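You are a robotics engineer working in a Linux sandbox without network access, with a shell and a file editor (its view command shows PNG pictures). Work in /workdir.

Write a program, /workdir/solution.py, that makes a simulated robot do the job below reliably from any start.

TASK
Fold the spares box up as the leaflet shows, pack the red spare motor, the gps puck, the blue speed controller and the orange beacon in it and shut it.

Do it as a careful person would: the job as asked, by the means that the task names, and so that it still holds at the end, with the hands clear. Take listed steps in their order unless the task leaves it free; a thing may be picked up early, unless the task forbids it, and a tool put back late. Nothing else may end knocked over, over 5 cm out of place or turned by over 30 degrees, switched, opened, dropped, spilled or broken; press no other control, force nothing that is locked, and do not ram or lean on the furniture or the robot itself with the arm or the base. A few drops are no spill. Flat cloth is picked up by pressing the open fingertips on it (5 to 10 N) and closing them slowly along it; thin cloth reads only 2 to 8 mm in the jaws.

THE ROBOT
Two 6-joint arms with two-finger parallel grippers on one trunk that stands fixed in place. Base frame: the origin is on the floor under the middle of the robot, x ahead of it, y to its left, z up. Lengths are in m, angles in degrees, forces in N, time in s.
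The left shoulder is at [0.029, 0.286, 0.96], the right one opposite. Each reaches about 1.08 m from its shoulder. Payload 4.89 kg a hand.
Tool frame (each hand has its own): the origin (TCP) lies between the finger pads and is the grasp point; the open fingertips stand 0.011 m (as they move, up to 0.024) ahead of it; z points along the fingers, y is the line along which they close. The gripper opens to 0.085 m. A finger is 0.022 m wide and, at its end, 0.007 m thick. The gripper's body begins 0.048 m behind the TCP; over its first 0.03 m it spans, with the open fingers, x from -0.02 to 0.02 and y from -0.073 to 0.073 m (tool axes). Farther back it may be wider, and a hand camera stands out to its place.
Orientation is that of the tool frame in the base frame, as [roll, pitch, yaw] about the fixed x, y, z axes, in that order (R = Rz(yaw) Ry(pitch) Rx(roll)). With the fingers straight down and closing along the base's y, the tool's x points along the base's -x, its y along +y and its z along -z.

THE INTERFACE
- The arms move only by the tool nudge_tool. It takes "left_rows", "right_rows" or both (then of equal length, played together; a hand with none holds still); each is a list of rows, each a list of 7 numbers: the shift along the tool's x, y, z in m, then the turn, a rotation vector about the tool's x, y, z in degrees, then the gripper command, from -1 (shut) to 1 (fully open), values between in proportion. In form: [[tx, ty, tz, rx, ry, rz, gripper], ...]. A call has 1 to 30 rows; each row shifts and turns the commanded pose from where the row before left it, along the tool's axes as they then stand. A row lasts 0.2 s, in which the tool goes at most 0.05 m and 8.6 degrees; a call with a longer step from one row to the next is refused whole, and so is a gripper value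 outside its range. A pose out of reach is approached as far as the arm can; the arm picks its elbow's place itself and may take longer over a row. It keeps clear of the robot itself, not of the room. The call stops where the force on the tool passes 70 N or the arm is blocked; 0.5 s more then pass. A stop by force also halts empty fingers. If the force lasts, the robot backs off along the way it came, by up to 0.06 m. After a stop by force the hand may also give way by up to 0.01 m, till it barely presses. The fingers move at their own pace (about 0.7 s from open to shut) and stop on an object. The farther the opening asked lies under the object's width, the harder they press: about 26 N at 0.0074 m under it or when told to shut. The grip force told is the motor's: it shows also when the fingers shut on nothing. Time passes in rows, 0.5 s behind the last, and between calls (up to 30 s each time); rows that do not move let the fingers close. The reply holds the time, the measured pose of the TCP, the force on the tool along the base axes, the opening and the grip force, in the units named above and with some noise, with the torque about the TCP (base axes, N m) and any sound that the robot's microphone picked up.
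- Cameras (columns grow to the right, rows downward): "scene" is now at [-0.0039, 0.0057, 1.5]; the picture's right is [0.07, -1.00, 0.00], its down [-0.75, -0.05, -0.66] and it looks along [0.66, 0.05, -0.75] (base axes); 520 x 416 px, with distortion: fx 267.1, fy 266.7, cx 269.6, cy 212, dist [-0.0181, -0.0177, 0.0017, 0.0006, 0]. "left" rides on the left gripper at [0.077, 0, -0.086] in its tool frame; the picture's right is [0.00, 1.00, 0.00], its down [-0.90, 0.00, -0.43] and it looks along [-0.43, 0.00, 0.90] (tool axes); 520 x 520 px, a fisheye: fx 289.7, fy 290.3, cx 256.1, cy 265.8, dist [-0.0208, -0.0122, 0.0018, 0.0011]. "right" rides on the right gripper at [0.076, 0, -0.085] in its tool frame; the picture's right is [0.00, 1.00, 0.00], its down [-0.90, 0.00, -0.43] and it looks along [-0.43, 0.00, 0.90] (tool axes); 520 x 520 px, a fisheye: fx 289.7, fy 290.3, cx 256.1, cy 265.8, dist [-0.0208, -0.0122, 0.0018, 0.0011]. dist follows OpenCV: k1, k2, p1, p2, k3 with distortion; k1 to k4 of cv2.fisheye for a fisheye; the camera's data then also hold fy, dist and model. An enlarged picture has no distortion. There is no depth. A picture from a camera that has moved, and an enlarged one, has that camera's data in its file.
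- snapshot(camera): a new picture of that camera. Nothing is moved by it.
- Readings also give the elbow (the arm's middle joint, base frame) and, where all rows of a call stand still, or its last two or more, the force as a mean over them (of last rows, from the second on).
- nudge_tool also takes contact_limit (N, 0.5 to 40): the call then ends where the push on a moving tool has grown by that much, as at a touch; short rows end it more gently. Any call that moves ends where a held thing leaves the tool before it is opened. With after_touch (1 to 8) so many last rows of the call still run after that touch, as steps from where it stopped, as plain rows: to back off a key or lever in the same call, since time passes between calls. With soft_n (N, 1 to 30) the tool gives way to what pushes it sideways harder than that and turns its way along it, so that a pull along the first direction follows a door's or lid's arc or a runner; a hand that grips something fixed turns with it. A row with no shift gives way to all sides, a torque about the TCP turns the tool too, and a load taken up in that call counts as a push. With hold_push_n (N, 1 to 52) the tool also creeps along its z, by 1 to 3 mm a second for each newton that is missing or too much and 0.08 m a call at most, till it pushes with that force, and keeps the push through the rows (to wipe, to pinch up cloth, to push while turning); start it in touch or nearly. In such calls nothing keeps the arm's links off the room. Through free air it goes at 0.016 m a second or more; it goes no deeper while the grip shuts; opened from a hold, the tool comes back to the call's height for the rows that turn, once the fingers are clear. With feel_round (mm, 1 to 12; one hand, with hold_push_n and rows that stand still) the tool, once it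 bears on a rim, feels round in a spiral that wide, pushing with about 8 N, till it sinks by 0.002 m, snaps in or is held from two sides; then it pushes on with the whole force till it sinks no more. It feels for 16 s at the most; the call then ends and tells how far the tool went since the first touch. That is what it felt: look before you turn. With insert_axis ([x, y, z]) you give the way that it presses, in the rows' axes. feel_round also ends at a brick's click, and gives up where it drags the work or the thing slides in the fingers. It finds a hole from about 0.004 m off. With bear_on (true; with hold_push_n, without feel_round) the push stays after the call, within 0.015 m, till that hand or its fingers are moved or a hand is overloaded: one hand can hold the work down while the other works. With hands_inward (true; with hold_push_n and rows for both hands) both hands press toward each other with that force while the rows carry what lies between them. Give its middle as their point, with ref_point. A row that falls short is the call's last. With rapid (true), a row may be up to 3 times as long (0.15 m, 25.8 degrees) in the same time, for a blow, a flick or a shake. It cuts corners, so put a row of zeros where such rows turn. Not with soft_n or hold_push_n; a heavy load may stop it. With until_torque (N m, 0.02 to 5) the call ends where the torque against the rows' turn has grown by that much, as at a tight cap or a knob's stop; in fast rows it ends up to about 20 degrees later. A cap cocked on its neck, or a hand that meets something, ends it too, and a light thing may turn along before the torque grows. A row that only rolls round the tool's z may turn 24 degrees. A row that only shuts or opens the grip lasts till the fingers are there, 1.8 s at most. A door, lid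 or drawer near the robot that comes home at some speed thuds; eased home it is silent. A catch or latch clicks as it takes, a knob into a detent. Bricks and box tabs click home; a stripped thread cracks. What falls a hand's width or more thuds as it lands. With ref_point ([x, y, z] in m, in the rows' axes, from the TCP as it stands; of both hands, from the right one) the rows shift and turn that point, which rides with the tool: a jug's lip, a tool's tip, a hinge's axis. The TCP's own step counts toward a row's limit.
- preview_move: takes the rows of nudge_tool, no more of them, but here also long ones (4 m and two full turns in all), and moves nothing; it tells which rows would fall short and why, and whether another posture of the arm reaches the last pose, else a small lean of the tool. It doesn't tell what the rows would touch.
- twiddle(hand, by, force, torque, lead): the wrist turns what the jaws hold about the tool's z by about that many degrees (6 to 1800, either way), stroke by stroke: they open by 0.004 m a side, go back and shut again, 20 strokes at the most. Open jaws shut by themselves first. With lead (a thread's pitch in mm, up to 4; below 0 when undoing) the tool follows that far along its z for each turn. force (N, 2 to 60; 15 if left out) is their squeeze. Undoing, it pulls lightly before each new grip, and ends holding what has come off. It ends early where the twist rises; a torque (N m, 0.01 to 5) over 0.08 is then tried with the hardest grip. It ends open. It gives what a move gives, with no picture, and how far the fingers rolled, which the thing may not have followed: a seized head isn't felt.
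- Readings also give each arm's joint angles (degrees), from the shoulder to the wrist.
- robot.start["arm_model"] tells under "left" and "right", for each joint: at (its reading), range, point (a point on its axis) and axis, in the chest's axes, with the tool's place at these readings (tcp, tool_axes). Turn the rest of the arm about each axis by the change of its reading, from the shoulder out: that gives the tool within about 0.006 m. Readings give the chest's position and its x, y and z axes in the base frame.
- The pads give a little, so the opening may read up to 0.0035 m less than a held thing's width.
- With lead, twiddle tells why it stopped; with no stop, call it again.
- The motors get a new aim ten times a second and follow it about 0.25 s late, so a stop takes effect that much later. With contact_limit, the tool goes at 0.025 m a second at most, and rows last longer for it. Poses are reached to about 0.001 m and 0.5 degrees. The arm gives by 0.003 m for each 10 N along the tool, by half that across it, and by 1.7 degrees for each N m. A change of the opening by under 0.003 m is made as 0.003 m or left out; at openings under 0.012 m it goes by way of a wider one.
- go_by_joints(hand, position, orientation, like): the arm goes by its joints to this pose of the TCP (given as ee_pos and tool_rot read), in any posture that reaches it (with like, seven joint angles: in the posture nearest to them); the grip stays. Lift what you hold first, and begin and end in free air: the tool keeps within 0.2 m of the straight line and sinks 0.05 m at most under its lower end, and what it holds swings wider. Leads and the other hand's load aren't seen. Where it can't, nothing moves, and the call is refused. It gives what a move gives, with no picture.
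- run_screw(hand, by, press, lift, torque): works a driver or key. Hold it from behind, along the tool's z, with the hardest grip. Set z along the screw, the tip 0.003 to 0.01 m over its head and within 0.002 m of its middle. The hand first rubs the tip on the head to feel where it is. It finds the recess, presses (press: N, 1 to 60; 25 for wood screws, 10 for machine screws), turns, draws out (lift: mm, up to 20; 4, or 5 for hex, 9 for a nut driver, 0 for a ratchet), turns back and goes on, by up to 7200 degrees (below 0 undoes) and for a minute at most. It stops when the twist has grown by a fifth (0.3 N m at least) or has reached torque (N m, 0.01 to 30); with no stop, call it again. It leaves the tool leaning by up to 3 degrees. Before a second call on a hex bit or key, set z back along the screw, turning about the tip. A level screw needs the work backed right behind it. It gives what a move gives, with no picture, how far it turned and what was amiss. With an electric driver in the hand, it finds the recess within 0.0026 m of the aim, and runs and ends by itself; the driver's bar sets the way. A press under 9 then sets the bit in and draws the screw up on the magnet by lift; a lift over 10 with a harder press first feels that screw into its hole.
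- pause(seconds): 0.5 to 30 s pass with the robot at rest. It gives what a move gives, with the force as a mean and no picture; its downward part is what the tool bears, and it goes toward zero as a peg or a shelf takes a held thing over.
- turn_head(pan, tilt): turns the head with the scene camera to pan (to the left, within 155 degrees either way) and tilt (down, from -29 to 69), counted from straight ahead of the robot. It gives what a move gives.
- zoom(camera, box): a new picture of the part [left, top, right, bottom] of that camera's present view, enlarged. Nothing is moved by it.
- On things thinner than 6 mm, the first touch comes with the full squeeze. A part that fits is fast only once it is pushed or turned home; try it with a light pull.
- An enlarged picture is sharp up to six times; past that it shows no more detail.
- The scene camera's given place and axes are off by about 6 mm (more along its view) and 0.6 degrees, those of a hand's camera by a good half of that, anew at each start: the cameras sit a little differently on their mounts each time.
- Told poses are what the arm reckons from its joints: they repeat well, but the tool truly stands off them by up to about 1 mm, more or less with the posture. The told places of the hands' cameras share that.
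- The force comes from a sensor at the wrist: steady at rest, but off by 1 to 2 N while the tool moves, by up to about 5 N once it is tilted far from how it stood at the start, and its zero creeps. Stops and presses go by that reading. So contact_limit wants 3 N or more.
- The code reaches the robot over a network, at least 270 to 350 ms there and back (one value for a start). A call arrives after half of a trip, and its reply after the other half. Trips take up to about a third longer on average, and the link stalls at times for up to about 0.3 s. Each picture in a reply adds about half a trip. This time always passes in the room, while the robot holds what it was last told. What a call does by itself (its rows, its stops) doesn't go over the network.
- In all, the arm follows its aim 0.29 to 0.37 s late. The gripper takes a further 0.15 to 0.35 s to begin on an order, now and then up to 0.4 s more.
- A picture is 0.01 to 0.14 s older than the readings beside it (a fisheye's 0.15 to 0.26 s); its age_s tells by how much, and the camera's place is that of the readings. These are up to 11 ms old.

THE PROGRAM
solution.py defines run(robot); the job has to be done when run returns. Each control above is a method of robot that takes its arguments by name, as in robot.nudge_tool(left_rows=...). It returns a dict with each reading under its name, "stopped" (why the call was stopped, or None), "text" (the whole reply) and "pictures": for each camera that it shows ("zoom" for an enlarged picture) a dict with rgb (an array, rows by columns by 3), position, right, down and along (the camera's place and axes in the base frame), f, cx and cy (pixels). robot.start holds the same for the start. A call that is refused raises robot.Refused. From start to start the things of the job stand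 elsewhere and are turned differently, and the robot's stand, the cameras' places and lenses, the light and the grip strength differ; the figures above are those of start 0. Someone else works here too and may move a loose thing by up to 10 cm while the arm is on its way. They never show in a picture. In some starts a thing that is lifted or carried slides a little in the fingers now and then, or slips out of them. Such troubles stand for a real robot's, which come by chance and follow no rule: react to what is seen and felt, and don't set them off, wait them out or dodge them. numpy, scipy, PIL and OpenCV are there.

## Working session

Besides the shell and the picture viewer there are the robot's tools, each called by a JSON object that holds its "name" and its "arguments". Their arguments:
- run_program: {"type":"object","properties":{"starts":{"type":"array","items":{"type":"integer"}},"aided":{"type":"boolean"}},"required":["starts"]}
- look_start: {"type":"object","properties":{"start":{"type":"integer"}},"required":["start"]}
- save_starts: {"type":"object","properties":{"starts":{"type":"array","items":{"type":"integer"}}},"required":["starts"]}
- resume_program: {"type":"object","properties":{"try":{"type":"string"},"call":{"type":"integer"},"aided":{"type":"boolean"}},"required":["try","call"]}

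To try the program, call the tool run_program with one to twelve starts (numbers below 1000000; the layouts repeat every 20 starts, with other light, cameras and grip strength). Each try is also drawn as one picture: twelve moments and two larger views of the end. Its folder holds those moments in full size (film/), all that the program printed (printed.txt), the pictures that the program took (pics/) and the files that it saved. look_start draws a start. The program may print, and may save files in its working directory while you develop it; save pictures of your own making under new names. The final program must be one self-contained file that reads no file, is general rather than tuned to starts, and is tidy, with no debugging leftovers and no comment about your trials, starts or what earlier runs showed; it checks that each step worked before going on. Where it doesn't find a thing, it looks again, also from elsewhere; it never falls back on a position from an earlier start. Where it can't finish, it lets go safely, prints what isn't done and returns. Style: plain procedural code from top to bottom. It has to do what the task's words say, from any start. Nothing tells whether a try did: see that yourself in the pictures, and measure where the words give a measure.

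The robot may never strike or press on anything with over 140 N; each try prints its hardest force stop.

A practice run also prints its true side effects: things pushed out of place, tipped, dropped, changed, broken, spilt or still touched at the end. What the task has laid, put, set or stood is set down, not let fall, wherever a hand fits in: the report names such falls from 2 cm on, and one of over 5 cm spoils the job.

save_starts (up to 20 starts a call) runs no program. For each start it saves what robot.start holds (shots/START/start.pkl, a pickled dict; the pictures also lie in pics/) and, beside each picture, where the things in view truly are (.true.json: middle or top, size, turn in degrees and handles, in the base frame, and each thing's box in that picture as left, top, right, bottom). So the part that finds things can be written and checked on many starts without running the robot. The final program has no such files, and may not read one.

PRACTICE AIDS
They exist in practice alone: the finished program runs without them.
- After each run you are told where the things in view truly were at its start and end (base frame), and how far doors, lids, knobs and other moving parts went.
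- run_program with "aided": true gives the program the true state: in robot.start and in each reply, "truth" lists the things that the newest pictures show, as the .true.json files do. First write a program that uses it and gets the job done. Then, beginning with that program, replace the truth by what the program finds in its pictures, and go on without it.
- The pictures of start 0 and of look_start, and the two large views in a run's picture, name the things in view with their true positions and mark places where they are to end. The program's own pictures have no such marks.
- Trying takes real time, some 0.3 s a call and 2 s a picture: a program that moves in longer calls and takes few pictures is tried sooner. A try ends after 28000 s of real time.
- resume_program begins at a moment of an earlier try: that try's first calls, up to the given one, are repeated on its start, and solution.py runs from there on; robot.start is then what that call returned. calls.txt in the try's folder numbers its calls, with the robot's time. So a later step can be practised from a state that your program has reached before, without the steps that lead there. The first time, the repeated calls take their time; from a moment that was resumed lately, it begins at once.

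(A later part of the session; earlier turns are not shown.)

{"name": "run_program", "arguments": {"starts": [430,406,414,401,409,413,400,419], "aided": true}}

```text
start 430: the program ran to its end; ended at 1073 s after 474 calls; force stops 0; side effects: none; picture: runs/071_start430/film.png
truly, at the start (base frame, m): spares box middle [0.6, 0.118, 0.741], turned -166.0 degrees; red spare motor middle [0.47, -0.177, 0.751], turned 29.0 degrees; spares box inside top [0.6, 0.117, 0.743], turned -166.0 degrees; gps puck middle [0.548, -0.283, 0.749], turned 141.0 degrees; blue speed controller middle [0.792, 0.065, 0.748], turned 31.0 degrees; orange beacon middle [0.722, 0.331, 0.749], turned -89.0 degrees; spares box left front ear middle [0.687, 0.246, 0.741], turned to -0.0 degrees (shut 90.0, open 0.0); spares box left side middle [0.712, 0.146, 0.741], turned to 0.0 degrees (shut 90.0, open 0.0); spares box wall top middle [0.568, 0.244, 0.741], turned to -0.0 degrees (shut 90.0, open 0.0); spares box front wall middle [0.575, 0.216, 0.741], turned to -0.0 degrees (shut 90.0, open 0.0); spares box inner wall middle [0.562, 0.27, 0.741], turned to 0.0 degrees (shut 90.0, open 0.0); spares box left back ear middle [0.737, 0.049, 0.741], turned to 0.0 degrees (shut 90.0, open 0.0); spares box right lid wing middle [0.546, -0.102, 0.741], turned to 0.0 degrees (shut 90.0, open 0.0); spares box right front ear middle [0.462, 0.189, 0.741], turned to -0.0 degrees (shut 90.0, open 0.0); spares box back wall middle [0.624, 0.02, 0.741], turned to -0.0 degrees (shut 90.0, open 0.0); spares box lid middle [0.647, -0.073, 0.741], turned to 0.0 degrees (shut 90.0, open 0.0)
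truly, at the end (base frame, m): spares box middle [0.578, 0.076, 0.79], turned -180.0 degrees; red spare motor middle [0.449, -0.232, 0.751], turned 29.0 degrees; spares box inside top [0.579, 0.073, 0.79], turned -180.0 degrees; gps puck middle [0.548, -0.283, 0.749], turned 141.0 degrees; blue speed controller middle [0.722, -0.24, 0.748], turned 31.0 degrees; orange beacon middle [0.722, 0.331, 0.749], turned -89.0 degrees; spares box wall top middle [0.578, 0.102, 0.874], turned to 86.1 degrees (shut 90.0, open 0.0); spares box front wall middle [0.578, 0.12, 0.857], turned to 89.4 degrees (shut 90.0, open 0.0); spares box inner wall middle [0.578, 0.114, 0.853], turned to 93.0 degrees (shut 90.0, open 0.0); spares box left side middle [0.671, 0.061, 0.809], turned to 89.0 degrees (shut 90.0, open 0.0); spares box right side middle [0.487, 0.059, 0.809], turned to 89.0 degrees (shut 90.0, open 0.0); spares box right lid wing middle [0.496, -0.108, 0.76], turned to 101.1 degrees (shut 90.0, open 0.0); spares box left lid wing middle [0.663, -0.107, 0.76], turned to 101.3 degrees (shut 90.0, open 0.0); spares box lid middle [0.58, -0.105, 0.741], turned to -0.0 degrees (shut 90.0, open 0.0); spares box lid flap middle [0.58, -0.19, 0.755], turned to 43.7 degrees (shut 90.0, open 0.0); spares box right back ear middle [0.515, 0.001, 0.762], turned to 85.9 degrees (shut 90.0, open 0.0)
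truly, parts that move: spares box left front ear turns from 90 (shut) to 0 (open) degrees: -0 at the start, -21.3 to 150.8 on the way, 89.6 at the end; spares box left side turns from 90 (shut) to 0 (open) degrees: 0 at the start, 0 to 143.8 on the way, 89 at the end; spares box wall top turns from 90 (shut) to 0 (open) degrees: -0 at the start, -0 to 98.5 on the way, 86.1 at the end; spares box front wall turns from 90 (shut) to 0 (open) degrees: -0 at the start, -0.2 to 90.7 on the way, 89.4 at the end; spares box inner wall turns from 90 (shut) to 0 (open) degrees: 0 at the start, 0 to 109.4 on the way, 93 at the end; spares box left back ear turns from 90 (shut) to 0 (open) degrees: 0 at the start, -21.3 to 148.8 on the way, 85.7 at the end; spares box right lid wing turns from 90 (shut) to 0 (open) degrees: 0 at the start, 0 to 169.7 on the way, 101.1 at the end; spares box right front ear turns from 90 (shut) to 0 (open) degrees: -0 at the start, -27.9 to 149 on the way, 89.6 at the end
[98] It did not work to fold a side up.
[128] It did not work to fold a side up.
[190] It did not work to fold a side up.
[355] It did not work to fold a wing up.
[387] It did not work to fold a wing up.
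end t 1070.8

start 406: the program ran to its end; ended at 899 s after 436 calls; force stops 0; side effects: none; picture: runs/071_start406/film.png
truly, at the start (base frame, m): spares box middle [0.461, -0.039, 0.741], turned 149.0 degrees; red spare motor middle [0.598, -0.256, 0.751], turned -74.0 degrees; spares box inside top [0.461, -0.041, 0.743], turned 149.0 degrees; gps puck middle [0.732, -0.276, 0.749], turned 4.0 degrees; blue speed controller middle [0.605, 0.256, 0.748], turned 28.0 degrees; orange beacon middle [0.663, 0.155, 0.749], turned 29.0 degrees; spares box left back ear middle [0.508, -0.186, 0.741], turned to 0.0 degrees (shut 90.0, open 0.0); gps mast middle [0.777, 0.517, 0.79], turned 90.0 degrees; spares box left lid wing middle [0.447, -0.265, 0.741], turned to 0.0 degrees (shut 90.0, open 0.0); spares box left side middle [0.561, -0.1, 0.741], turned to 0.0 degrees (shut 90.0, open 0.0); gold thumb nut middle [0.712, 0.515, 0.759], turned 90.0 degrees; spares box left front ear middle [0.614, -0.012, 0.741], turned to -0.0 degrees (shut 90.0, open 0.0); spares box back wall middle [0.409, -0.126, 0.741], turned to -0.0 degrees (shut 90.0, open 0.0); gold thumb nut middle [0.712, 0.573, 0.759], turned 90.0 degrees; spares box lid middle [0.359, -0.207, 0.741], turned to -0.0 degrees (shut 90.0, open 0.0); orange push-on propeller middle [0.657, 0.575, 0.761], turned 0.0 degrees
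truly, at the end (base frame, m): spares box middle [0.512, 0.016, 0.79], turned 179.0 degrees; red spare motor middle [0.617, -0.3, 0.751], turned -74.0 degrees; spares box inside top [0.512, 0.014, 0.79], turned 179.0 degrees; gps puck middle [0.732, -0.276, 0.749], turned 4.0 degrees; blue speed controller middle [0.605, 0.256, 0.748], turned 28.0 degrees; orange beacon middle [0.371, 0.22, 0.749], turned 29.0 degrees; spares box wall top middle [0.513, 0.042, 0.874], turned to 87.6 degrees (shut 90.0, open 0.0); spares box front wall middle [0.513, 0.06, 0.857], turned to 89.4 degrees (shut 90.0, open 0.0); spares box inner wall middle [0.513, 0.054, 0.853], turned to 91.5 degrees (shut 90.0, open 0.0); spares box right side middle [0.42, 0.003, 0.809], turned to 89.1 degrees (shut 90.0, open 0.0); spares box left side middle [0.604, -0.002, 0.809], turned to 89.4 degrees (shut 90.0, open 0.0); spares box right lid wing middle [0.424, -0.165, 0.76], turned to 99.6 degrees (shut 90.0, open 0.0); spares box lid middle [0.508, -0.164, 0.741], turned to -0.0 degrees (shut 90.0, open 0.0); spares box left lid wing middle [0.591, -0.169, 0.76], turned to 102.3 degrees (shut 90.0, open 0.0); spares box lid flap middle [0.506, -0.247, 0.758], turned to 56.8 degrees (shut 90.0, open 0.0); spares box right back ear middle [0.446, -0.056, 0.762], turned to 86.6 degrees (shut 90.0, open 0.0)
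truly, parts that move: spares box left back ear turns from 90 (shut) to 0 (open) degrees: 0 at the start, -27.9 to 149.5 on the way, 86.1 at the end; spares box left lid wing turns from 90 (shut) to 0 (open) degrees: 0 at the start, 0 to 171.9 on the way, 102.3 at the end; spares box left side turns from 90 (shut) to 0 (open) degrees: 0 at the start, 0 to 146.6 on the way, 89.4 at the end; spares box left front ear turns from 90 (shut) to 0 (open) degrees: -0 at the start, -27.9 to 151.5 on the way, 89.6 at the end; spares box back wall turns from 90 (shut) to 0 (open) degrees: -0 at the start, -0.5 to 88.4 on the way, 38.9 at the end; spares box lid turns from 90 (shut) to 0 (open) degrees: -0 at the start, -0.1 to 0.8 on the way, -0 at the end; spares box lid flap turns from 90 (shut) to 0 (open) degrees: 0 at the start, 0 to 98.2 on the way, 56.8 at the end; spares box front wall turns from 90 (shut) to 0 (open) degrees: -0 at the start, -0.2 to 90.6 on the way, 89.4 at the end
[141] It did not work to fold a side up.
[347] It did not work to fold a wing up.
[380] It did not work to fold a wing up.
end t 897.5

start 414: the program ran to its end; ended at 1025 s after 484 calls; force stops 0; side effects: none; picture: runs/071_start414/film.png
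truly, at the start (base frame, m): spares box middle [0.47, 0.108, 0.741], turned -164.0 degrees; red spare motor middle [0.415, -0.203, 0.751], turned -156.0 degrees; spares box inside top [0.47, 0.106, 0.743], turned -164.0 degrees; gps puck middle [0.704, -0.019, 0.749], turned -48.0 degrees; blue speed controller middle [0.432, 0.338, 0.748], turned -117.0 degrees; orange beacon middle [0.587, 0.344, 0.749], turned 146.0 degrees; spares box inner wall middle [0.427, 0.259, 0.741], turned to -0.0 degrees (shut 90.0, open 0.0); spares box lid flap middle [0.548, -0.17, 0.741], turned to 0.0 degrees (shut 90.0, open 0.0); spares box wall top middle [0.435, 0.232, 0.741], turned to -0.0 degrees (shut 90.0, open 0.0); spares box left front ear middle [0.554, 0.238, 0.741], turned to -0.0 degrees (shut 90.0, open 0.0); spares box left lid wing middle [0.626, -0.056, 0.741], turned to 0.0 degrees (shut 90.0, open 0.0); spares box lid middle [0.523, -0.082, 0.741], turned to 0.0 degrees (shut 90.0, open 0.0); spares box front wall middle [0.442, 0.205, 0.741], turned to -0.0 degrees (shut 90.0, open 0.0); spares box right lid wing middle [0.422, -0.113, 0.741], turned to 0.0 degrees (shut 90.0, open 0.0); box leaflet middle [0.868, -0.02, 0.873], turned -89.0 degrees; spares box left back ear middle [0.609, 0.042, 0.741], turned to 0.0 degrees (shut 90.0, open 0.0)
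truly, at the end (base frame, m): spares box middle [0.507, 0.051, 0.79], turned -179.0 degrees; red spare motor middle [0.381, -0.239, 0.751], turned -155.0 degrees; spares box inside top [0.507, 0.048, 0.79], turned -179.0 degrees; gps puck middle [0.704, -0.019, 0.749], turned -48.0 degrees; blue speed controller middle [0.432, 0.338, 0.748], turned -117.0 degrees; orange beacon middle [0.587, 0.344, 0.749], turned 146.0 degrees; spares box lid flap middle [0.511, -0.221, 0.742], turned to 0.3 degrees (shut 90.0, open 0.0); spares box front wall middle [0.507, 0.095, 0.857], turned to 89.4 degrees (shut 90.0, open 0.0); spares box inner wall middle [0.507, 0.089, 0.853], turned to 91.2 degrees (shut 90.0, open 0.0); spares box wall top middle [0.507, 0.077, 0.874], turned to 87.9 degrees (shut 90.0, open 0.0); spares box right lid wing middle [0.404, -0.134, 0.742], turned to 0.1 degrees (shut 90.0, open 0.0); spares box lid middle [0.51, -0.129, 0.741], turned to -0.0 degrees (shut 90.0, open 0.0); spares box left lid wing middle [0.593, -0.131, 0.76], turned to 101.3 degrees (shut 90.0, open 0.0); orange push-on propeller middle [0.507, 0.725, 0.761], turned 0.0 degrees; spares box right side middle [0.416, 0.034, 0.809], turned to 89.6 degrees (shut 90.0, open 0.0); green push-on propeller middle [0.557, 0.725, 0.761], turned 0.0 degrees
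truly, parts that move: spares box inner wall turns from 90 (shut) to 0 (open) degrees: -0 at the start, -0 to 108.8 on the way, 91.2 at the end; spares box lid flap turns from 90 (shut) to 0 (open) degrees: 0 at the start, 0 to 0.3 on the way, 0.3 at the end; spares box wall top turns from 90 (shut) to 0 (open) degrees: -0 at the start, -0 to 98.6 on the way, 87.9 at the end; spares box left front ear turns from 90 (shut) to 0 (open) degrees: -0 at the start, -26.2 to 150 on the way, 89.6 at the end; spares box left lid wing turns from 90 (shut) to 0 (open) degrees: 0 at the start, 0 to 170.2 on the way, 101.3 at the end; spares box lid turns from 90 (shut) to 0 (open) degrees: 0 at the start, -0.1 to 0.9 on the way, -0 at the end; spares box front wall turns from 90 (shut) to 0 (open) degrees: -0 at the start, -0.2 to 90.6 on the way, 89.4 at the end; spares box right lid wing turns from 90 (shut) to 0 (open) degrees: 0 at the start, 0 to 0.7 on the way, 0.1 at the end
[92] It did not work to fold a side up.
[124] It did not work to fold a side up.
[161] It did not work to fold a side up.
[390] It did not work to fold a wing up.
[420] It did not work to fold a wing up.
[455] It did not work to fold a wing up.
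[483] It did not work to fold a wing up.
[483] Stopped: could not fold a wing up. Not done: fold the lid, pack the spares, shut the box.
end t 1024.6

start 401: the program ran to its end; ended at 664 s after 305 calls; force stops 0; side effects: none; picture: runs/071_start401/film.png
truly, at the start (base frame, m): spares box middle [0.585, 0.008, 0.741], turned 31.0 degrees; red spare motor middle [0.59, -0.287, 0.751], turned -37.0 degrees; spares box inside top [0.584, 0.01, 0.743], turned 31.0 degrees; gps puck middle [0.797, -0.193, 0.749], turned 148.0 degrees; blue speed controller middle [0.829, 0.245, 0.748], turned -18.0 degrees; orange beacon middle [0.745, 0.293, 0.749], turned -22.0 degrees; spares box right lid wing middle [0.574, 0.234, 0.741], turned to 0.0 degrees (shut 90.0, open 0.0); spares box left front ear middle [0.537, -0.139, 0.741], turned to -0.0 degrees (shut 90.0, open 0.0); spares box lid flap middle [0.438, 0.257, 0.741], turned to 0.0 degrees (shut 90.0, open 0.0); spares box right back ear middle [0.634, 0.154, 0.741], turned to 0.0 degrees (shut 90.0, open 0.0); spares box lid middle [0.485, 0.178, 0.741], turned to -0.0 degrees (shut 90.0, open 0.0); spares box left side middle [0.485, -0.051, 0.741], turned to 0.0 degrees (shut 90.0, open 0.0); spares box wall top middle [0.65, -0.103, 0.741], turned to -0.0 degrees (shut 90.0, open 0.0); spares box inner wall middle [0.664, -0.127, 0.741], turned to -0.0 degrees (shut 90.0, open 0.0); spares box front wall middle [0.636, -0.079, 0.741], turned to -0.0 degrees (shut 90.0, open 0.0); spares box back wall middle [0.533, 0.095, 0.741], turned to -0.0 degrees (shut 90.0, open 0.0)
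truly, at the end (base frame, m): spares box middle [0.576, -0.037, 0.79], turned 1.0 degrees; red spare motor middle [0.59, -0.287, 0.751], turned -37.0 degrees; spares box inside top [0.576, -0.035, 0.79], turned 1.0 degrees; gps puck middle [0.797, -0.193, 0.749], turned 148.0 degrees; blue speed controller middle [0.829, 0.245, 0.748], turned -18.0 degrees; orange beacon middle [0.745, 0.293, 0.749], turned -22.0 degrees; spares box wall top middle [0.576, -0.063, 0.875], turned to 88.1 degrees (shut 90.0, open 0.0); spares box front wall middle [0.576, -0.081, 0.858], turned to 89.4 degrees (shut 90.0, open 0.0); spares box inner wall middle [0.576, -0.076, 0.853], turned to 91.1 degrees (shut 90.0, open 0.0); spares box right side middle [0.667, -0.021, 0.809], turned to 89.3 degrees (shut 90.0, open 0.0); spares box left side middle [0.484, -0.023, 0.809], turned to 89.8 degrees (shut 90.0, open 0.0); spares box left lid wing middle [0.49, 0.145, 0.76], turned to 100.3 degrees (shut 90.0, open 0.0); spares box right lid wing middle [0.657, 0.146, 0.76], turned to 102.4 degrees (shut 90.0, open 0.0); spares box lid middle [0.574, 0.143, 0.741], turned to -0.0 degrees (shut 90.0, open 0.0); spares box lid flap middle [0.573, 0.225, 0.758], turned to 55.7 degrees (shut 90.0, open 0.0); spares box left back ear middle [0.511, 0.035, 0.762], turned to 86.9 degrees (shut 90.0, open 0.0)
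truly, parts that move: spares box right lid wing turns from 90 (shut) to 0 (open) degrees: 0 at the start, 0 to 172 on the way, 102.4 at the end; spares box left front ear turns from 90 (shut) to 0 (open) degrees: -0 at the start, -33.1 to 150.3 on the way, 89.6 at the end; spares box lid flap turns from 90 (shut) to 0 (open) degrees: 0 at the start, 0 to 96.4 on the way, 55.7 at the end; spares box right back ear turns from 90 (shut) to 0 (open) degrees: 0 at the start, -27.2 to 149.4 on the way, 85.8 at the end; spares box lid turns from 90 (shut) to 0 (open) degrees: -0 at the start, -0.1 to 0.8 on the way, -0 at the end; spares box left side turns from 90 (shut) to 0 (open) degrees: 0 at the start, 0 to 147.9 on the way, 89.8 at the end; spares box wall top turns from 90 (shut) to 0 (open) degrees: -0 at the start, -0 to 98.5 on the way, 88.1 at the end; spares box inner wall turns from 90 (shut) to 0 (open) degrees: -0 at the start, -0 to 109 on the way, 91.1 at the end
[85] It did not work to fold a side up.
end t 662.3

start 409: the program ran to its end; ended at 1058 s after 510 calls; force stops 0; side effects: none; picture: runs/071_start409/film.png
truly, at the start (base frame, m): spares box middle [0.491, -0.018, 0.741], turned -43.0 degrees; red spare motor middle [0.483, -0.307, 0.751], turned -82.0 degrees; spares box inside top [0.492, -0.017, 0.743], turned -43.0 degrees; gps puck middle [0.632, -0.209, 0.749], turned 79.0 degrees; blue speed controller middle [0.404, 0.239, 0.748], turned 14.0 degrees; orange beacon middle [0.576, 0.294, 0.749], turned 73.0 degrees; spares box left lid wing middle [0.55, 0.201, 0.741], turned to 0.0 degrees (shut 90.0, open 0.0); spares box left back ear middle [0.474, 0.135, 0.741], turned to 0.0 degrees (shut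 90.0, open 0.0); spares box lid middle [0.625, 0.127, 0.741], turned to 0.0 degrees (shut 90.0, open 0.0); spares box back wall middle [0.56, 0.056, 0.741], turned to -0.0 degrees (shut 90.0, open 0.0); spares box lid flap middle [0.687, 0.194, 0.741], turned to 0.0 degrees (shut 90.0, open 0.0); spares box right front ear middle [0.507, -0.172, 0.741], turned to -0.0 degrees (shut 90.0, open 0.0); spares box left side middle [0.406, 0.061, 0.741], turned to 0.0 degrees (shut 90.0, open 0.0); spares box right side middle [0.576, -0.097, 0.741], turned to 0.0 degrees (shut 90.0, open 0.0); box leaflet middle [0.844, -0.089, 0.873], turned -97.0 degrees; spares box right lid wing middle [0.705, 0.057, 0.741], turned to 0.0 degrees (shut 90.0, open 0.0)
truly, at the end (base frame, m): spares box middle [0.513, -0.031, 0.789], turned 0.0 degrees; red spare motor middle [0.483, -0.307, 0.751], turned -82.0 degrees; spares box inside top [0.513, -0.028, 0.79], turned 0.0 degrees; gps puck middle [0.623, -0.271, 0.749], turned 79.0 degrees; blue speed controller middle [0.358, 0.29, 0.748], turned 14.0 degrees; orange beacon middle [0.623, 0.32, 0.749], turned 73.0 degrees; spares box wall top middle [0.513, -0.057, 0.874], turned to 87.9 degrees (shut 90.0, open 0.0); spares box front wall middle [0.513, -0.075, 0.857], turned to 89.4 degrees (shut 90.0, open 0.0); spares box inner wall middle [0.513, -0.069, 0.853], turned to 91.3 degrees (shut 90.0, open 0.0); spares box right side middle [0.605, -0.015, 0.809], turned to 89.1 degrees (shut 90.0, open 0.0); spares box left side middle [0.422, -0.015, 0.809], turned to 89.2 degrees (shut 90.0, open 0.0); spares box right lid wing middle [0.598, 0.153, 0.76], turned to 100.0 degrees (shut 90.0, open 0.0); spares box left lid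 wing middle [0.43, 0.153, 0.76], turned to 101.2 degrees (shut 90.0, open 0.0); spares box lid middle [0.514, 0.15, 0.741], turned to -0.0 degrees (shut 90.0, open 0.0); spares box lid flap middle [0.514, 0.232, 0.759], turned to 58.1 degrees (shut 90.0, open 0.0); spares box right back ear middle [0.578, 0.043, 0.762], turned to 86.8 degrees (shut 90.0, open 0.0)
truly, parts that move: spares box left lid wing turns from 90 (shut) to 0 (open) degrees: 0 at the start, 0 to 169.7 on the way, 101.2 at the end; spares box left back ear turns from 90 (shut) to 0 (open) degrees: 0 at the start, -30.6 to 150.7 on the way, 86.6 at the end; spares box lid turns from 90 (shut) to 0 (open) degrees: 0 at the start, -0.1 to 0.8 on the way, -0 at the end; spares box back wall turns from 90 (shut) to 0 (open) degrees: -0 at the start, -0.6 to 88 on the way, 38.7 at the end; spares box lid flap turns from 90 (shut) to 0 (open) degrees: 0 at the start, 0 to 100.3 on the way, 58.1 at the end; spares box right front ear turns from 90 (shut) to 0 (open) degrees: -0 at the start, -27.9 to 150.5 on the way, 89.6 at the end; spares box left side turns from 90 (shut) to 0 (open) degrees: 0 at the start, 0 to 147.4 on the way, 89.2 at the end; spares box right side turns from 90 (shut) to 0 (open) degrees: 0 at the start, 0 to 146.2 on the way, 89.1 at the end
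[129] It did not work to fold a side up.
[214] It did not work to fold a side up.
[382] It did not work to fold a wing up.
[441] It did not work to fold a wing up.
end t 1056.8

start 413: the program ran to its end; ended at 713 s after 321 calls; force stops 0; side effects: none; picture: runs/071_start413/film.png
truly, at the start (base frame, m): spares box middle [0.471, -0.061, 0.741], turned 152.0 degrees; red spare motor middle [0.615, -0.274, 0.751], turned 179.0 degrees; spares box inside top [0.47, -0.062, 0.743], turned 152.0 degrees; gps puck middle [0.662, -0.348, 0.749], turned -4.0 degrees; blue speed controller middle [0.458, 0.191, 0.748], turned -98.0 degrees; orange beacon middle [0.543, 0.186, 0.749], turned 132.0 degrees; spares box inner wall middle [0.544, 0.078, 0.741], turned to -0.0 degrees (shut 90.0, open 0.0); spares box wall top middle [0.531, 0.054, 0.741], turned to -0.0 degrees (shut 90.0, open 0.0); spares box front wall middle [0.518, 0.029, 0.741], turned to -0.0 degrees (shut 90.0, open 0.0); spares box right front ear middle [0.416, 0.084, 0.741], turned to -0.0 degrees (shut 90.0, open 0.0); spares box left back ear middle [0.527, -0.204, 0.741], turned to 0.0 degrees (shut 90.0, open 0.0); spares box left lid wing middle [0.472, -0.287, 0.741], turned to 0.0 degrees (shut 90.0, open 0.0); spares box left front ear middle [0.621, -0.024, 0.741], turned to -0.0 degrees (shut 90.0, open 0.0); spares box left side middle [0.574, -0.115, 0.741], turned to 0.0 degrees (shut 90.0, open 0.0); spares box right side middle [0.368, -0.007, 0.741], turned to 0.0 degrees (shut 90.0, open 0.0); box leaflet middle [0.812, -0.006, 0.873], turned -79.0 degrees
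truly, at the end (base frame, m): spares box middle [0.511, 0.015, 0.79], turned 180.0 degrees; red spare motor middle [0.582, -0.333, 0.751], turned 179.0 degrees; spares box inside top [0.511, 0.013, 0.79], turned 180.0 degrees; gps puck middle [0.662, -0.348, 0.749], turned -4.0 degrees; blue speed controller middle [0.367, 0.22, 0.748], turned -98.0 degrees; orange beacon middle [0.521, -0.389, 0.749], turned 131.0 degrees; spares box wall top middle [0.512, 0.041, 0.874], turned to 87.2 degrees (shut 90.0, open 0.0); spares box front wall middle [0.512, 0.059, 0.857], turned to 89.4 degrees (shut 90.0, open 0.0); spares box inner wall middle [0.512, 0.054, 0.853], turned to 91.9 degrees (shut 90.0, open 0.0); spares box right side middle [0.42, 0.0, 0.809], turned to 89.7 degrees (shut 90.0, open 0.0); spares box left side middle [0.603, 0.0, 0.809], turned to 89.8 degrees (shut 90.0, open 0.0); spares box right lid wing middle [0.427, -0.167, 0.76], turned to 100.2 degrees (shut 90.0, open 0.0); spares box left lid wing middle [0.594, -0.168, 0.76], turned to 101.8 degrees (shut 90.0, open 0.0); spares box lid middle [0.511, -0.165, 0.742], turned to -0.0 degrees (shut 90.0, open 0.0); spares box lid flap middle [0.51, -0.247, 0.758], turned to 55.5 degrees (shut 90.0, open 0.0); spares box right back ear middle [0.447, -0.058, 0.762], turned to 86.4 degrees (shut 90.0, open 0.0)
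truly, parts that move: spares box inner wall turns from 90 (shut) to 0 (open) degrees: -0 at the start, -0 to 108.5 on the way, 91.9 at the end; spares box wall top turns from 90 (shut) to 0 (open) degrees: -0 at the start, -0 to 98.6 on the way, 87.2 at the end; spares box front wall turns from 90 (shut) to 0 (open) degrees: -0 at the start, -0.2 to 90.6 on the way, 89.4 at the end; spares box right front ear turns from 90 (shut) to 0 (open) degrees: -0 at the start, -27.2 to 149.5 on the way, 89.6 at the end; spares box left back ear turns from 90 (shut) to 0 (open) degrees: 0 at the start, -34.7 to 148.5 on the way, 85.8 at the end; spares box left lid wing turns from 90 (shut) to 0 (open) degrees: 0 at the start, 0 to 170.9 on the way, 101.8 at the end; spares box left front ear turns from 90 (shut) to 0 (open) degrees: -0 at the start, -34.8 to 151 on the way, 89.6 at the end; spares box left side turns from 90 (shut) to 0 (open) degrees: 0 at the start, 0 to 148.4 on the way, 89.8 at the end
end t 710.9

start 400: the program ran to its end; ended at 824 s after 397 calls; force stops 0; side effects: none; picture: runs/071_start400/film.png
truly, at the start (base frame, m): spares box middle [0.698, -0.055, 0.741], turned 5.0 degrees; red spare motor middle [0.729, -0.283, 0.751], turned 52.0 degrees; spares box inside top [0.698, -0.053, 0.743], turned 5.0 degrees; gps puck middle [0.532, -0.303, 0.749], turned 104.0 degrees; blue speed controller middle [0.825, 0.25, 0.748], turned 11.0 degrees; orange beacon middle [0.528, 0.295, 0.749], turned 56.0 degrees; spares box left lid wing middle [0.577, 0.137, 0.741], turned to 0.0 degrees (shut 90.0, open 0.0); spares box inner wall middle [0.711, -0.211, 0.741], turned to 0.0 degrees (shut 90.0, open 0.0); spares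 box left back ear middle [0.575, 0.037, 0.741], turned to 0.0 degrees (shut 90.0, open 0.0); spares box left front ear middle [0.591, -0.166, 0.741], turned to -0.0 degrees (shut 90.0, open 0.0); spares box wall top middle [0.709, -0.183, 0.741], turned to -0.0 degrees (shut 90.0, open 0.0); spares box lid middle [0.683, 0.142, 0.741], turned to 0.0 degrees (shut 90.0, open 0.0); spares box lid flap middle [0.675, 0.233, 0.741], turned to 0.0 degrees (shut 90.0, open 0.0); spares box front wall middle [0.706, -0.155, 0.741], turned to -0.0 degrees (shut 90.0, open 0.0); spares box back wall middle [0.69, 0.046, 0.741], turned to -0.0 degrees (shut 90.0, open 0.0); spares box left side middle [0.583, -0.064, 0.741], turned to 0.0 degrees (shut 90.0, open 0.0)
truly, at the end (base frame, m): spares box middle [0.582, -0.049, 0.79], turned 1.0 degrees; red spare motor middle [0.729, -0.283, 0.751], turned 52.0 degrees; spares box inside top [0.582, -0.046, 0.79], turned 1.0 degrees; gps puck middle [0.532, -0.303, 0.749], turned 104.0 degrees; blue speed controller middle [0.894, 0.308, 0.748], turned 14.0 degrees; orange beacon middle [0.516, 0.299, 0.749], turned 55.0 degrees; spares box wall top middle [0.583, -0.075, 0.874], turned to 87.0 degrees (shut 90.0, open 0.0); spares box front wall middle [0.583, -0.093, 0.857], turned to 89.4 degrees (shut 90.0, open 0.0); spares box inner wall middle [0.583, -0.087, 0.853], turned to 92.2 degrees (shut 90.0, open 0.0); spares box left side middle [0.49, -0.035, 0.809], turned to 89.6 degrees (shut 90.0, open 0.0); spares box right side middle [0.673, -0.031, 0.809], turned to 89.8 degrees (shut 90.0, open 0.0); spares box left lid wing middle [0.495, 0.133, 0.76], turned to 100.7 degrees (shut 90.0, open 0.0); spares box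 right lid wing middle [0.662, 0.136, 0.76], turned to 101.1 degrees (shut 90.0, open 0.0); spares box lid middle [0.579, 0.132, 0.741], turned to -0.0 degrees (shut 90.0, open 0.0); spares box lid flap middle [0.577, 0.214, 0.758], turned to 56.9 degrees (shut 90.0, open 0.0); spares box left back ear middle [0.516, 0.024, 0.762], turned to 86.9 degrees (shut 90.0, open 0.0)
truly, parts that move: spares box left lid wing turns from 90 (shut) to 0 (open) degrees: 0 at the start, 0 to 169 on the way, 100.7 at the end; spares box inner wall turns from 90 (shut) to 0 (open) degrees: 0 at the start, 0 to 108.5 on the way, 92.2 at the end; spares box left back ear turns from 90 (shut) to 0 (open) degrees: 0 at the start, -26.9 to 150.7 on the way, 86.9 at the end; spares box left front ear turns from 90 (shut) to 0 (open) degrees: -0 at the start, -26.9 to 151.5 on the way, 89.6 at the end; spares box wall top turns from 90 (shut) to 0 (open) degrees: -0 at the start, -0 to 98.5 on the way, 87 at the end; spares box lid turns from 90 (shut) to 0 (open) degrees: 0 at the start, -0.1 to 0.9 on the way, -0 at the end; spares box lid flap turns from 90 (shut) to 0 (open) degrees: 0 at the start, 0 to 98.5 on the way, 56.9 at the end; spares box front wall turns from 90 (shut) to 0 (open) degrees: -0 at the start, -0.2 to 90.6 on the way, 89.4 at the end
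[25] While making room: the grip missed the blue speed controller.
[125] It did not work to fold a side up.
[333] It did not work to fold a wing up.
end t 822.9

start 419: the program ran to its end; ended at 875 s after 399 calls; force stops 0; side effects: none; picture: runs/071_start419/film.png
truly, at the start (base frame, m): spares box middle [0.555, 0.049, 0.741], turned 159.0 degrees; red spare motor middle [0.76, -0.301, 0.751], turned 37.0 degrees; spares box inside top [0.554, 0.048, 0.743], turned 159.0 degrees; gps puck middle [0.498, -0.318, 0.749], turned 129.0 degrees; blue speed controller middle [0.767, 0.253, 0.748], turned -25.0 degrees; orange beacon middle [0.664, 0.276, 0.749], turned 19.0 degrees; spares box lid flap middle [0.45, -0.22, 0.741], turned to 0.0 degrees (shut 90.0, open 0.0); spares box left lid wing middle [0.58, -0.176, 0.741], turned to 0.0 degrees (shut 90.0, open 0.0); spares box inner wall middle [0.612, 0.195, 0.741], turned to -0.0 degrees (shut 90.0, open 0.0); spares box lid middle [0.483, -0.134, 0.741], turned to -0.0 degrees (shut 90.0, open 0.0); spares box wall top middle [0.602, 0.17, 0.741], turned to -0.0 degrees (shut 90.0, open 0.0); spares box front wall middle [0.592, 0.144, 0.741], turned to -0.0 degrees (shut 90.0, open 0.0); spares box left back ear middle [0.626, -0.087, 0.741], turned to 0.0 degrees (shut 90.0, open 0.0); spares box left front ear middle [0.7, 0.102, 0.741], turned to -0.0 degrees (shut 90.0, open 0.0); spares box back wall middle [0.518, -0.045, 0.741], turned to -0.0 degrees (shut 90.0, open 0.0); spares box right front ear middle [0.484, 0.187, 0.741], turned to -0.0 degrees (shut 90.0, open 0.0)
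truly, at the end (base frame, m): spares box middle [0.576, 0.042, 0.79], turned 179.0 degrees; red spare motor middle [0.76, -0.301, 0.751], turned 37.0 degrees; spares box inside top [0.576, 0.04, 0.79], turned 179.0 degrees; gps puck middle [0.498, -0.318, 0.749], turned 129.0 degrees; blue speed controller middle [0.767, 0.253, 0.748], turned -25.0 degrees; orange beacon middle [0.666, 0.287, 0.749], turned 18.0 degrees; spares box wall top middle [0.576, 0.068, 0.874], turned to 87.9 degrees (shut 90.0, open 0.0); spares box front wall middle [0.576, 0.086, 0.857], turned to 89.4 degrees (shut 90.0, open 0.0); spares box inner wall middle [0.576, 0.081, 0.853], turned to 91.2 degrees (shut 90.0, open 0.0); spares box left side middle [0.668, 0.026, 0.809], turned to 89.5 degrees (shut 90.0, open 0.0); spares box right side middle [0.484, 0.028, 0.809], turned to 89.7 degrees (shut 90.0, open 0.0); spares box left lid wing middle [0.658, -0.142, 0.76], turned to 100.3 degrees (shut 90.0, open 0.0); spares box right lid wing middle [0.491, -0.14, 0.76], turned to 100.9 degrees (shut 90.0, open 0.0); spares box lid middle [0.574, -0.138, 0.741], turned to -0.0 degrees (shut 90.0, open 0.0); spares box lid flap middle [0.573, -0.221, 0.758], turned to 55.9 degrees (shut 90.0, open 0.0); spares box right back ear middle [0.511, -0.031, 0.762], turned to 86.6 degrees (shut 90.0, open 0.0)
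truly, parts that move: spares box lid flap turns from 90 (shut) to 0 (open) degrees: 0 at the start, 0 to 96.6 on the way, 55.9 at the end; spares box left lid wing turns from 90 (shut) to 0 (open) degrees: 0 at the start, 0 to 168.5 on the way, 100.3 at the end; spares box inner wall turns from 90 (shut) to 0 (open) degrees: -0 at the start, -0 to 108.2 on the way, 91.2 at the end; spares box lid turns from 90 (shut) to 0 (open) degrees: -0 at the start, -0.1 to 0.9 on the way, -0 at the end; spares box wall top turns from 90 (shut) to 0 (open) degrees: -0 at the start, -0 to 98.5 on the way, 87.9 at the end; spares box front wall turns from 90 (shut) to 0 (open) degrees: -0 at the start, -0.2 to 90.6 on the way, 89.4 at the end; spares box left back ear turns from 90 (shut) to 0 (open) degrees: 0 at the start, -27.9 to 148.2 on the way, 85.5 at the end; spares box left front ear turns from 90 (shut) to 0 (open) degrees: -0 at the start, -27.9 to 151.7 on the way, 89.6 at the end
[87] It did not work to fold a side up.
[118] It did not work to fold a side up.
[320] It did not work to fold a wing up.
end t 873.4
```

```bash
cd /workdir; for d in runs/071_*; do echo $d slides $(grep -c 'slide_box:1004' $d/log.txt); grep -h THR $d/log.txt | sed 's/^\[[0-9 ]*\] THR//'; done
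```

```text
runs/071_start400 slides 5
 side+ right N7 push 7.6 fz 0.6 z 0.3 table 0.5 r 45.4 -> push 0.5 fz -0.8 slip
 side+ right N9 push 8.2 fz 0.9 z 0.1 table 0.1 r 45.5 -> push 1.1 fz -0.3 slip
 side+ right N11 push 10.1 fz 1.9 z 0.1 table 0.2 r 44.2 -> push 10.3 fz -1.4 OK
 side+ right N7 push 6.2 fz 3.4 z 0.2 table 0.1 r 42.6 -> push 8.4 fz -2.2 OK
 side- left N7 push 8.1 fz 0.5 z 1.3 table 0.3 r 49.8 -> push 0.4 fz 0.0 slip
 side- left N9 push 8.4 fz 0.7 z 1.8 table 0.3 r 49.6 -> push 1.2 fz -0.2 slip
 side- left N11 push 11.9 fz -0.6 z 2.0 table 0.3 r 48.9 -> push 10.6 fz -1.0 OK
 wing- left N7 push 6.1 fz -0.6 z 0.3 table 0.3 r 39.2 -> push 1.0 fz -0.9 slip
 wing- left N9 push 9.0 fz -0.2 z 0.5 table 0.2 r 38.8 -> push 0.9 fz -0.2 slip
 wing- left N11 push 11.2 fz -0.8 z 1.1 table 0.3 r 38.4 -> push 10.4 fz -2.1 OK
 wing- left N7 push 7.8 fz -1.0 z 1.0 table 0.4 r 38.7 -> push 7.0 fz -3.2 OK
 wing+ right N7 push 7.2 fz 2.5 z 0.1 table 0.2 r 37.1 -> push 7.9 fz -3.2 OK
 flap left N7 push 6.6 fz 1.7 z 0.4 table 0.2 r 38.1 -> push 8.8 fz -2.1 OK
runs/071_start401 slides 5
 side+ right N7 push 6.4 fz 0.5 z 0.2 table 0.2 r 46.7 -> push 2.5 fz -0.7 OK
 side+ right N7 push 6.4 fz 3.5 z 0.3 table 0.3 r 46.3 -> push 1.5 fz -1.0 slip
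 side+ right N9 push 9.7 fz 4.1 z 0.4 table 0.4 r 45.5 -> push 10.4 fz -1.4 OK
 side- left N7 push 7.7 fz -0.3 z 1.5 table 0.5 r 46.3 -> push 7.7 fz -2.6 OK
 wing- left N7 push 7.4 fz 0.2 z 0.9 table 0.6 r 38.3 -> push 8.4 fz -1.8 OK
 wing+ right N7 push 6.5 fz -0.1 z 0.2 table 0.1 r 37.6 -> push 7.5 fz -3.4 OK
 flap left N7 push 7.2 fz 1.5 z 0.4 table 0.7 r 37.7 -> push 9.2 fz -1.7 OK
runs/071_start406 slides 8
 side+ left N7 push 7.4 fz 3.6 z 0.2 table 0.3 r 46.0 -> push 1.9 fz -0.4 slip
 side+ left N9 push 9.4 fz 1.5 z 0.3 table 0.4 r 44.7 -> push 6.3 fz -0.9 OK
 side+ left N7 push 7.9 fz 3.1 z 0.2 table 0.4 r 44.9 -> push 1.4 fz -0.8 slip
 side+ left N9 push 9.0 fz 1.1 z 0.3 table 0.2 r 43.8 -> push 9.5 fz -2.3 OK
 side- right N7 push 7.6 fz -0.6 z 0.8 table 0.6 r 47.5 -> push 10.0 fz -1.7 OK
 wing- right N7 push 7.8 fz -0.1 z 1.1 table 0.7 r 39.5 -> push 9.6 fz -1.7 OK
 wing+ left N7 push 6.4 fz 0.0 z 0.2 table 0.2 r 38.6 -> push 0.7 fz -0.9 slip
 wing+ left N9 push 9.0 fz 1.2 z 0.2 table 0.3 r 37.0 -> push 6.4 fz -1.0 OK
 wing+ left N7 push 6.4 fz 2.3 z 0.1 table 0.3 r 35.6 -> push 1.5 fz -0.8 slip
 wing+ left N9 push 9.3 fz 0.8 z 0.3 table 0.4 r 34.7 -> push 11.7 fz -2.2 OK
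 wing+ left N7 push 7.1 fz 2.4 z 0.3 table 0.2 r 36.0 -> push 2.1 fz -1.0 slip
 wing+ left N9 push 9.0 fz 3.3 z -0.1 table 0.1 r 35.7 -> push 9.2 fz -2.5 OK
 flap right N7 push 8.3 fz 1.7 z 0.8 table 0.6 r 38.6 -> push 9.6 fz -2.1 OK
runs/071_start409 slides 6
 side+ right N7 push 6.6 fz 1.6 z 0.0 table -0.1 r 46.1 -> push 1.6 fz -0.7 slip
 side+ right N9 push 9.8 fz 0.9 z -0.1 table 0.1 r 45.6 -> push 3.1 fz -0.9 OK
 side+ right N7 push 7.9 fz 3.6 z 0.0 table 0.2 r 47.0 -> push 0.4 fz -0.3 slip
 side+ right N9 push 9.9 fz 1.7 z 0.2 table -0.1 r 45.8 -> push 1.3 fz -0.4 slip
 side+ right N11 push 11.9 fz 2.3 z 0.1 table 0.1 r 44.4 -> push 13.5 fz -1.8 OK
 side- left N7 push 6.1 fz 0.2 z -0.3 table -0.5 r 47.5 -> push -0.0 fz -0.6 slip
 side- left N9 push 8.3 fz 0.6 z -0.2 table -0.2 r 46.3 -> push 0.6 fz -0.1 slip
 side- left N11 push 10.8 fz -0.2 z 0.1 table -0.2 r 46.0 -> push 1.6 fz -0.6 slip
 side- left N13 push 12.9 fz -0.1 z 1.2 table -0.4 r 45.3 -> push 7.8 fz -0.2 OK
 side- left N7 push 8.0 fz 0.1 z -0.1 table -0.4 r 47.2 -> push 7.1 fz -1.9 OK
 wing- left N7 push 6.3 fz 0.1 z -0.2 table -0.3 r 37.5 -> push 7.5 fz -2.6 OK
 wing- left N7 push 6.9 fz -0.9 z 0.2 table -0.3 r 36.7 -> push 7.0 fz -3.2 OK
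 wing+ right N7 push 7.0 fz -0.0 z 0.1 table 0.1 r 38.1 -> push 0.8 fz -0.4 slip
 wing+ right N9 push 9.8 fz 2.6 z 0.0 table 0.1 r 37.6 -> push 2.3 fz -0.5 slip
 wing+ right N11 push 11.3 fz 1.9 z 0.1 table 0.1 r 36.6 -> push 7.3 fz -0.4 OK
 wing+ right N7 push 6.9 fz 0.7 z 0.1 table 0.0 r 37.9 -> push 1.5 fz -0.5 slip
 wing+ right N9 push 9.1 fz 0.8 z 0.0 table 0.0 r 36.3 -> push 11.1 fz -1.1 OK
 flap left N7 push 7.6 fz 1.2 z -0.2 table -0.4 r 39.8 -> push 1.5 fz -0.6 slip
 flap left N9 push 7.7 fz 1.2 z -0.2 table -0.3 r 39.6 -> push 1.8 fz -0.6 slip
 flap left N11 push 10.6 fz 1.9 z 0.0 table -0.4 r 38.8 -> push 12.4 fz -1.0 OK
runs/071_start413 slides 6
 side+ left N7 push 7.0 fz 1.1 z 0.2 table 0.1 r 43.6 -> push 9.6 fz -0.8 OK
 side- right N7 push 6.5 fz -0.3 z 1.2 table 0.6 r 48.6 -> push 8.3 fz -1.7 OK
 wing- right N7 push 6.9 fz -0.5 z 0.5 table 0.4 r 39.5 -> push 7.6 fz -2.7 OK
 wing+ left N7 push 7.7 fz 2.0 z -0.1 table 0.2 r 36.5 -> push 10.3 fz -2.3 OK
 flap right N7 push 6.7 fz 1.6 z 0.3 table 0.3 r 37.0 -> push 9.3 fz -1.6 OK
runs/071_start414 slides 4
 side+ left N7 push 6.1 fz 1.4 z -0.0 table -0.0 r 47.5 -> push 1.2 fz -0.6 slip
 side+ left N9 push 8.8 fz 2.4 z 0.3 table 0.3 r 46.9 -> push 1.6 fz -1.6 slip
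 side+ left N11 push 11.0 fz 3.5 z 0.4 table -0.1 r 45.9 -> push 4.0 fz -1.0 OK
 side+ left N7 push 6.4 fz 2.0 z 0.2 table 0.3 r 46.3 -> push 1.1 fz -0.9 slip
 side+ left N9 push 8.3 fz 0.7 z 0.1 table 0.2 r 46.0 -> push 2.3 fz -0.2 OK
 side+ left N7 push 7.9 fz 0.0 z 0.1 table 0.2 r 45.6 -> push 2.1 fz -1.1 slip
 side+ left N9 push 8.8 fz 2.2 z -0.0 table 0.2 r 45.6 -> push 1.7 fz -1.4 slip
 side+ left N11 push 11.3 fz 3.5 z 0.2 table 0.2 r 44.5 -> push 5.2 fz -1.0 OK
 side+ left N7 push 6.3 fz 0.0 z 0.2 table -0.0 r 47.0 -> push 0.4 fz -0.5 slip
 side+ left N9 push 9.1 fz 1.0 z 0.2 table -0.0 r 45.9 -> push 9.3 fz -2.8 OK
 side- right N7 push 6.7 fz -0.3 z 0.1 table 0.1 r 46.5 -> push 7.6 fz -2.4 OK
 wing- right N7 push 7.2 fz -0.1 z 0.2 table -0.1 r 39.5 -> push 0.8 fz -0.3 slip
 wing- right N9 push 8.1 fz 0.3 z 0.3 table -0.1 r 39.5 -> push 1.8 fz -0.3 slip
 wing- right N11 push 10.0 fz -0.1 z 0.6 table 0.1 r 39.5 -> push 1.3 fz -0.3 slip
 wing- right N13 push 12.4 fz -0.2 z 1.7 table -0.0 r 38.5 -> push 12.1 fz -1.1 OK
 wing+ left N7 push 6.9 fz 0.2 z 0.0 table 0.4 r 38.7 -> push 1.6 fz -1.1 slip
 wing+ left N9 push 8.3 fz 0.4 z 0.2 table -0.0 r 37.5 -> push 3.0 fz -0.7 OK
 wing+ left N7 push 7.9 fz 1.9 z 0.0 table -0.0 r 39.0 -> push 2.0 fz -0.1 slip
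 wing+ left N9 push 9.5 fz 1.8 z 0.1 table 0.2 r 38.3 -> push 3.8 fz -1.6 OK
 wing+ left N7 push 6.5 fz 1.0 z 0.2 table 0.3 r 42.2 -> push -0.3 fz -1.0 slip
 wing+ left N9 push 10.0 fz 0.4 z 0.1 table 0.3 r 41.2 -> push 2.5 fz -1.0 OK
 wing+ left N7 push 7.6 fz 0.5 z 0.3 table 0.2 r 39.5 -> push 2.4 fz -0.5 slip
 wing+ left N9 push 8.6 fz 0.5 z 0.2 table 0.2 r 39.5 -> push 3.7 fz -1.2 OK
runs/071_start419 slides 4
 side+ left N7 push 6.5 fz 1.0 z 0.1 table 0.3 r 46.0 -> push 1.1 fz -0.8 slip
 side+ left N9 push 8.9 fz 4.1 z 0.1 table 0.3 r 44.9 -> push 2.9 fz -0.5 OK
 side+ left N7 push 6.3 fz 1.0 z 0.4 table 0.2 r 46.6 -> push 1.7 fz -0.4 slip
 side+ left N9 push 8.2 fz 0.9 z -0.1 table 0.4 r 46.5 -> push 3.6 fz -1.5 OK
 side+ left N7 push 7.0 fz 1.6 z 0.2 table 0.3 r 47.5 -> push 1.4 fz -1.1 slip
 side+ left N9 push 8.4 fz 0.2 z 0.2 table 0.1 r 47.5 -> push 2.1 fz -0.8 slip
 side+ left N11 push 11.0 fz 2.3 z 0.4 table 0.3 r 46.2 -> push 12.1 fz -1.8 OK
 side- right N7 push 7.7 fz -0.2 z 0.5 table 0.1 r 46.7 -> push 8.9 fz -2.0 OK
 wing- right N7 push 6.9 fz -0.1 z 0.7 table 0.2 r 38.1 -> push 1.6 fz -0.4 slip
 wing- right N9 push 8.4 fz 0.2 z 0.8 table 0.0 r 37.5 -> push 1.4 fz -0.4 slip
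 wing- right N11 push 10.0 fz -0.1 z 1.4 table 0.3 r 36.7 -> push 2.8 fz -0.4 OK
 wing- right N7 push 7.5 fz -0.1 z 0.8 table -0.1 r 36.7 -> push 9.6 fz -2.1 OK
 wing+ left N7 push 8.0 fz 1.9 z 0.2 table 0.4 r 36.1 -> push 9.7 fz -3.0 OK
 flap right N7 push 6.4 fz 1.1 z 0.3 table -0.0 r 37.8 -> push 8.2 fz -2.0 OK
runs/071_start430 slides 2
 side+ left N7 push 6.2 fz -0.3 z -0.0 table 0.2 r 46.9 -> push 0.3 fz -1.2 slip
 side+ left N9 push 9.3 fz 0.9 z 0.1 table 0.3 r 46.8 -> push 1.6 fz -0.6 slip
 side+ left N11 push 11.2 fz 2.1 z 0.1 table 0.1 r 45.7 -> push 4.0 fz -1.1 OK
 side+ left N7 push 7.3 fz 3.3 z 0.1 table 0.1 r 45.7 -> push 1.8 fz -0.8 slip
 side+ left N9 push 10.0 fz 3.1 z -0.2 table 0.2 r 44.7 -> push 2.9 fz -1.4 OK
 side+ left N7 push 6.2 fz -0.5 z 0.2 table 0.1 r 46.5 -> push 0.7 fz -0.5 slip
 side+ left N9 push 9.6 fz 1.8 z 0.2 table 0.2 r 45.1 -> push 9.5 fz -2.3 OK
 side- right N7 push 6.8 fz -0.9 z 1.6 table 0.7 r 46.6 -> push 1.5 fz -1.1 slip
 side- right N9 push 8.7 fz -0.2 z 1.8 table 0.8 r 46.4 -> push 2.1 fz -0.8 slip
 side- right N11 push 10.3 fz -0.7 z 1.4 table 0.7 r 46.0 -> push 2.9 fz 0.0 OK
 side- right N7 push 7.0 fz -0.5 z 1.3 table 0.7 r 43.6 -> push 7.9 fz -2.9 OK
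 wing- right N7 push 7.2 fz -0.8 z 1.0 table 0.8 r 37.4 -> push 1.0 fz -1.0 slip
 wing- right N9 push 8.6 fz -1.3 z 1.2 table 0.8 r 38.1 -> push 2.6 fz -1.5 OK
 wing- right N7 push 7.7 fz 0.3 z 1.6 table 0.7 r 37.8 -> push 1.5 fz -0.7 slip
 wing- right N9 push 9.6 fz 0.2 z 2.0 table 0.7 r 37.5 -> push 4.0 fz -0.5 OK
 wing- right N7 push 6.7 fz -0.8 z 1.5 table 0.5 r 39.5 -> push 8.5 fz -2.8 OK
 wing+ left N7 push 6.7 fz 0.7 z -0.1 table -0.0 r 36.9 -> push 1.6 fz -0.6 slip
 wing+ left N9 push 7.8 fz 3.1 z 0.0 table 0.2 r 36.7 -> push 1.2 fz -0.3 slip
 wing+ left N11 push 12.0 fz 3.5 z 0.1 table 0.1 r 34.9 -> push 13.1 fz -1.9 OK
 flap right N7 push 6.3 fz 1.6 z 0.4 table 0.5 r 37.2 -> push 2.2 fz -0.5 slip
 flap right N9 push 9.4 fz 1.1 z 0.6 table 0.4 r 36.1 -> push 12.6 fz -1.4 OK
```

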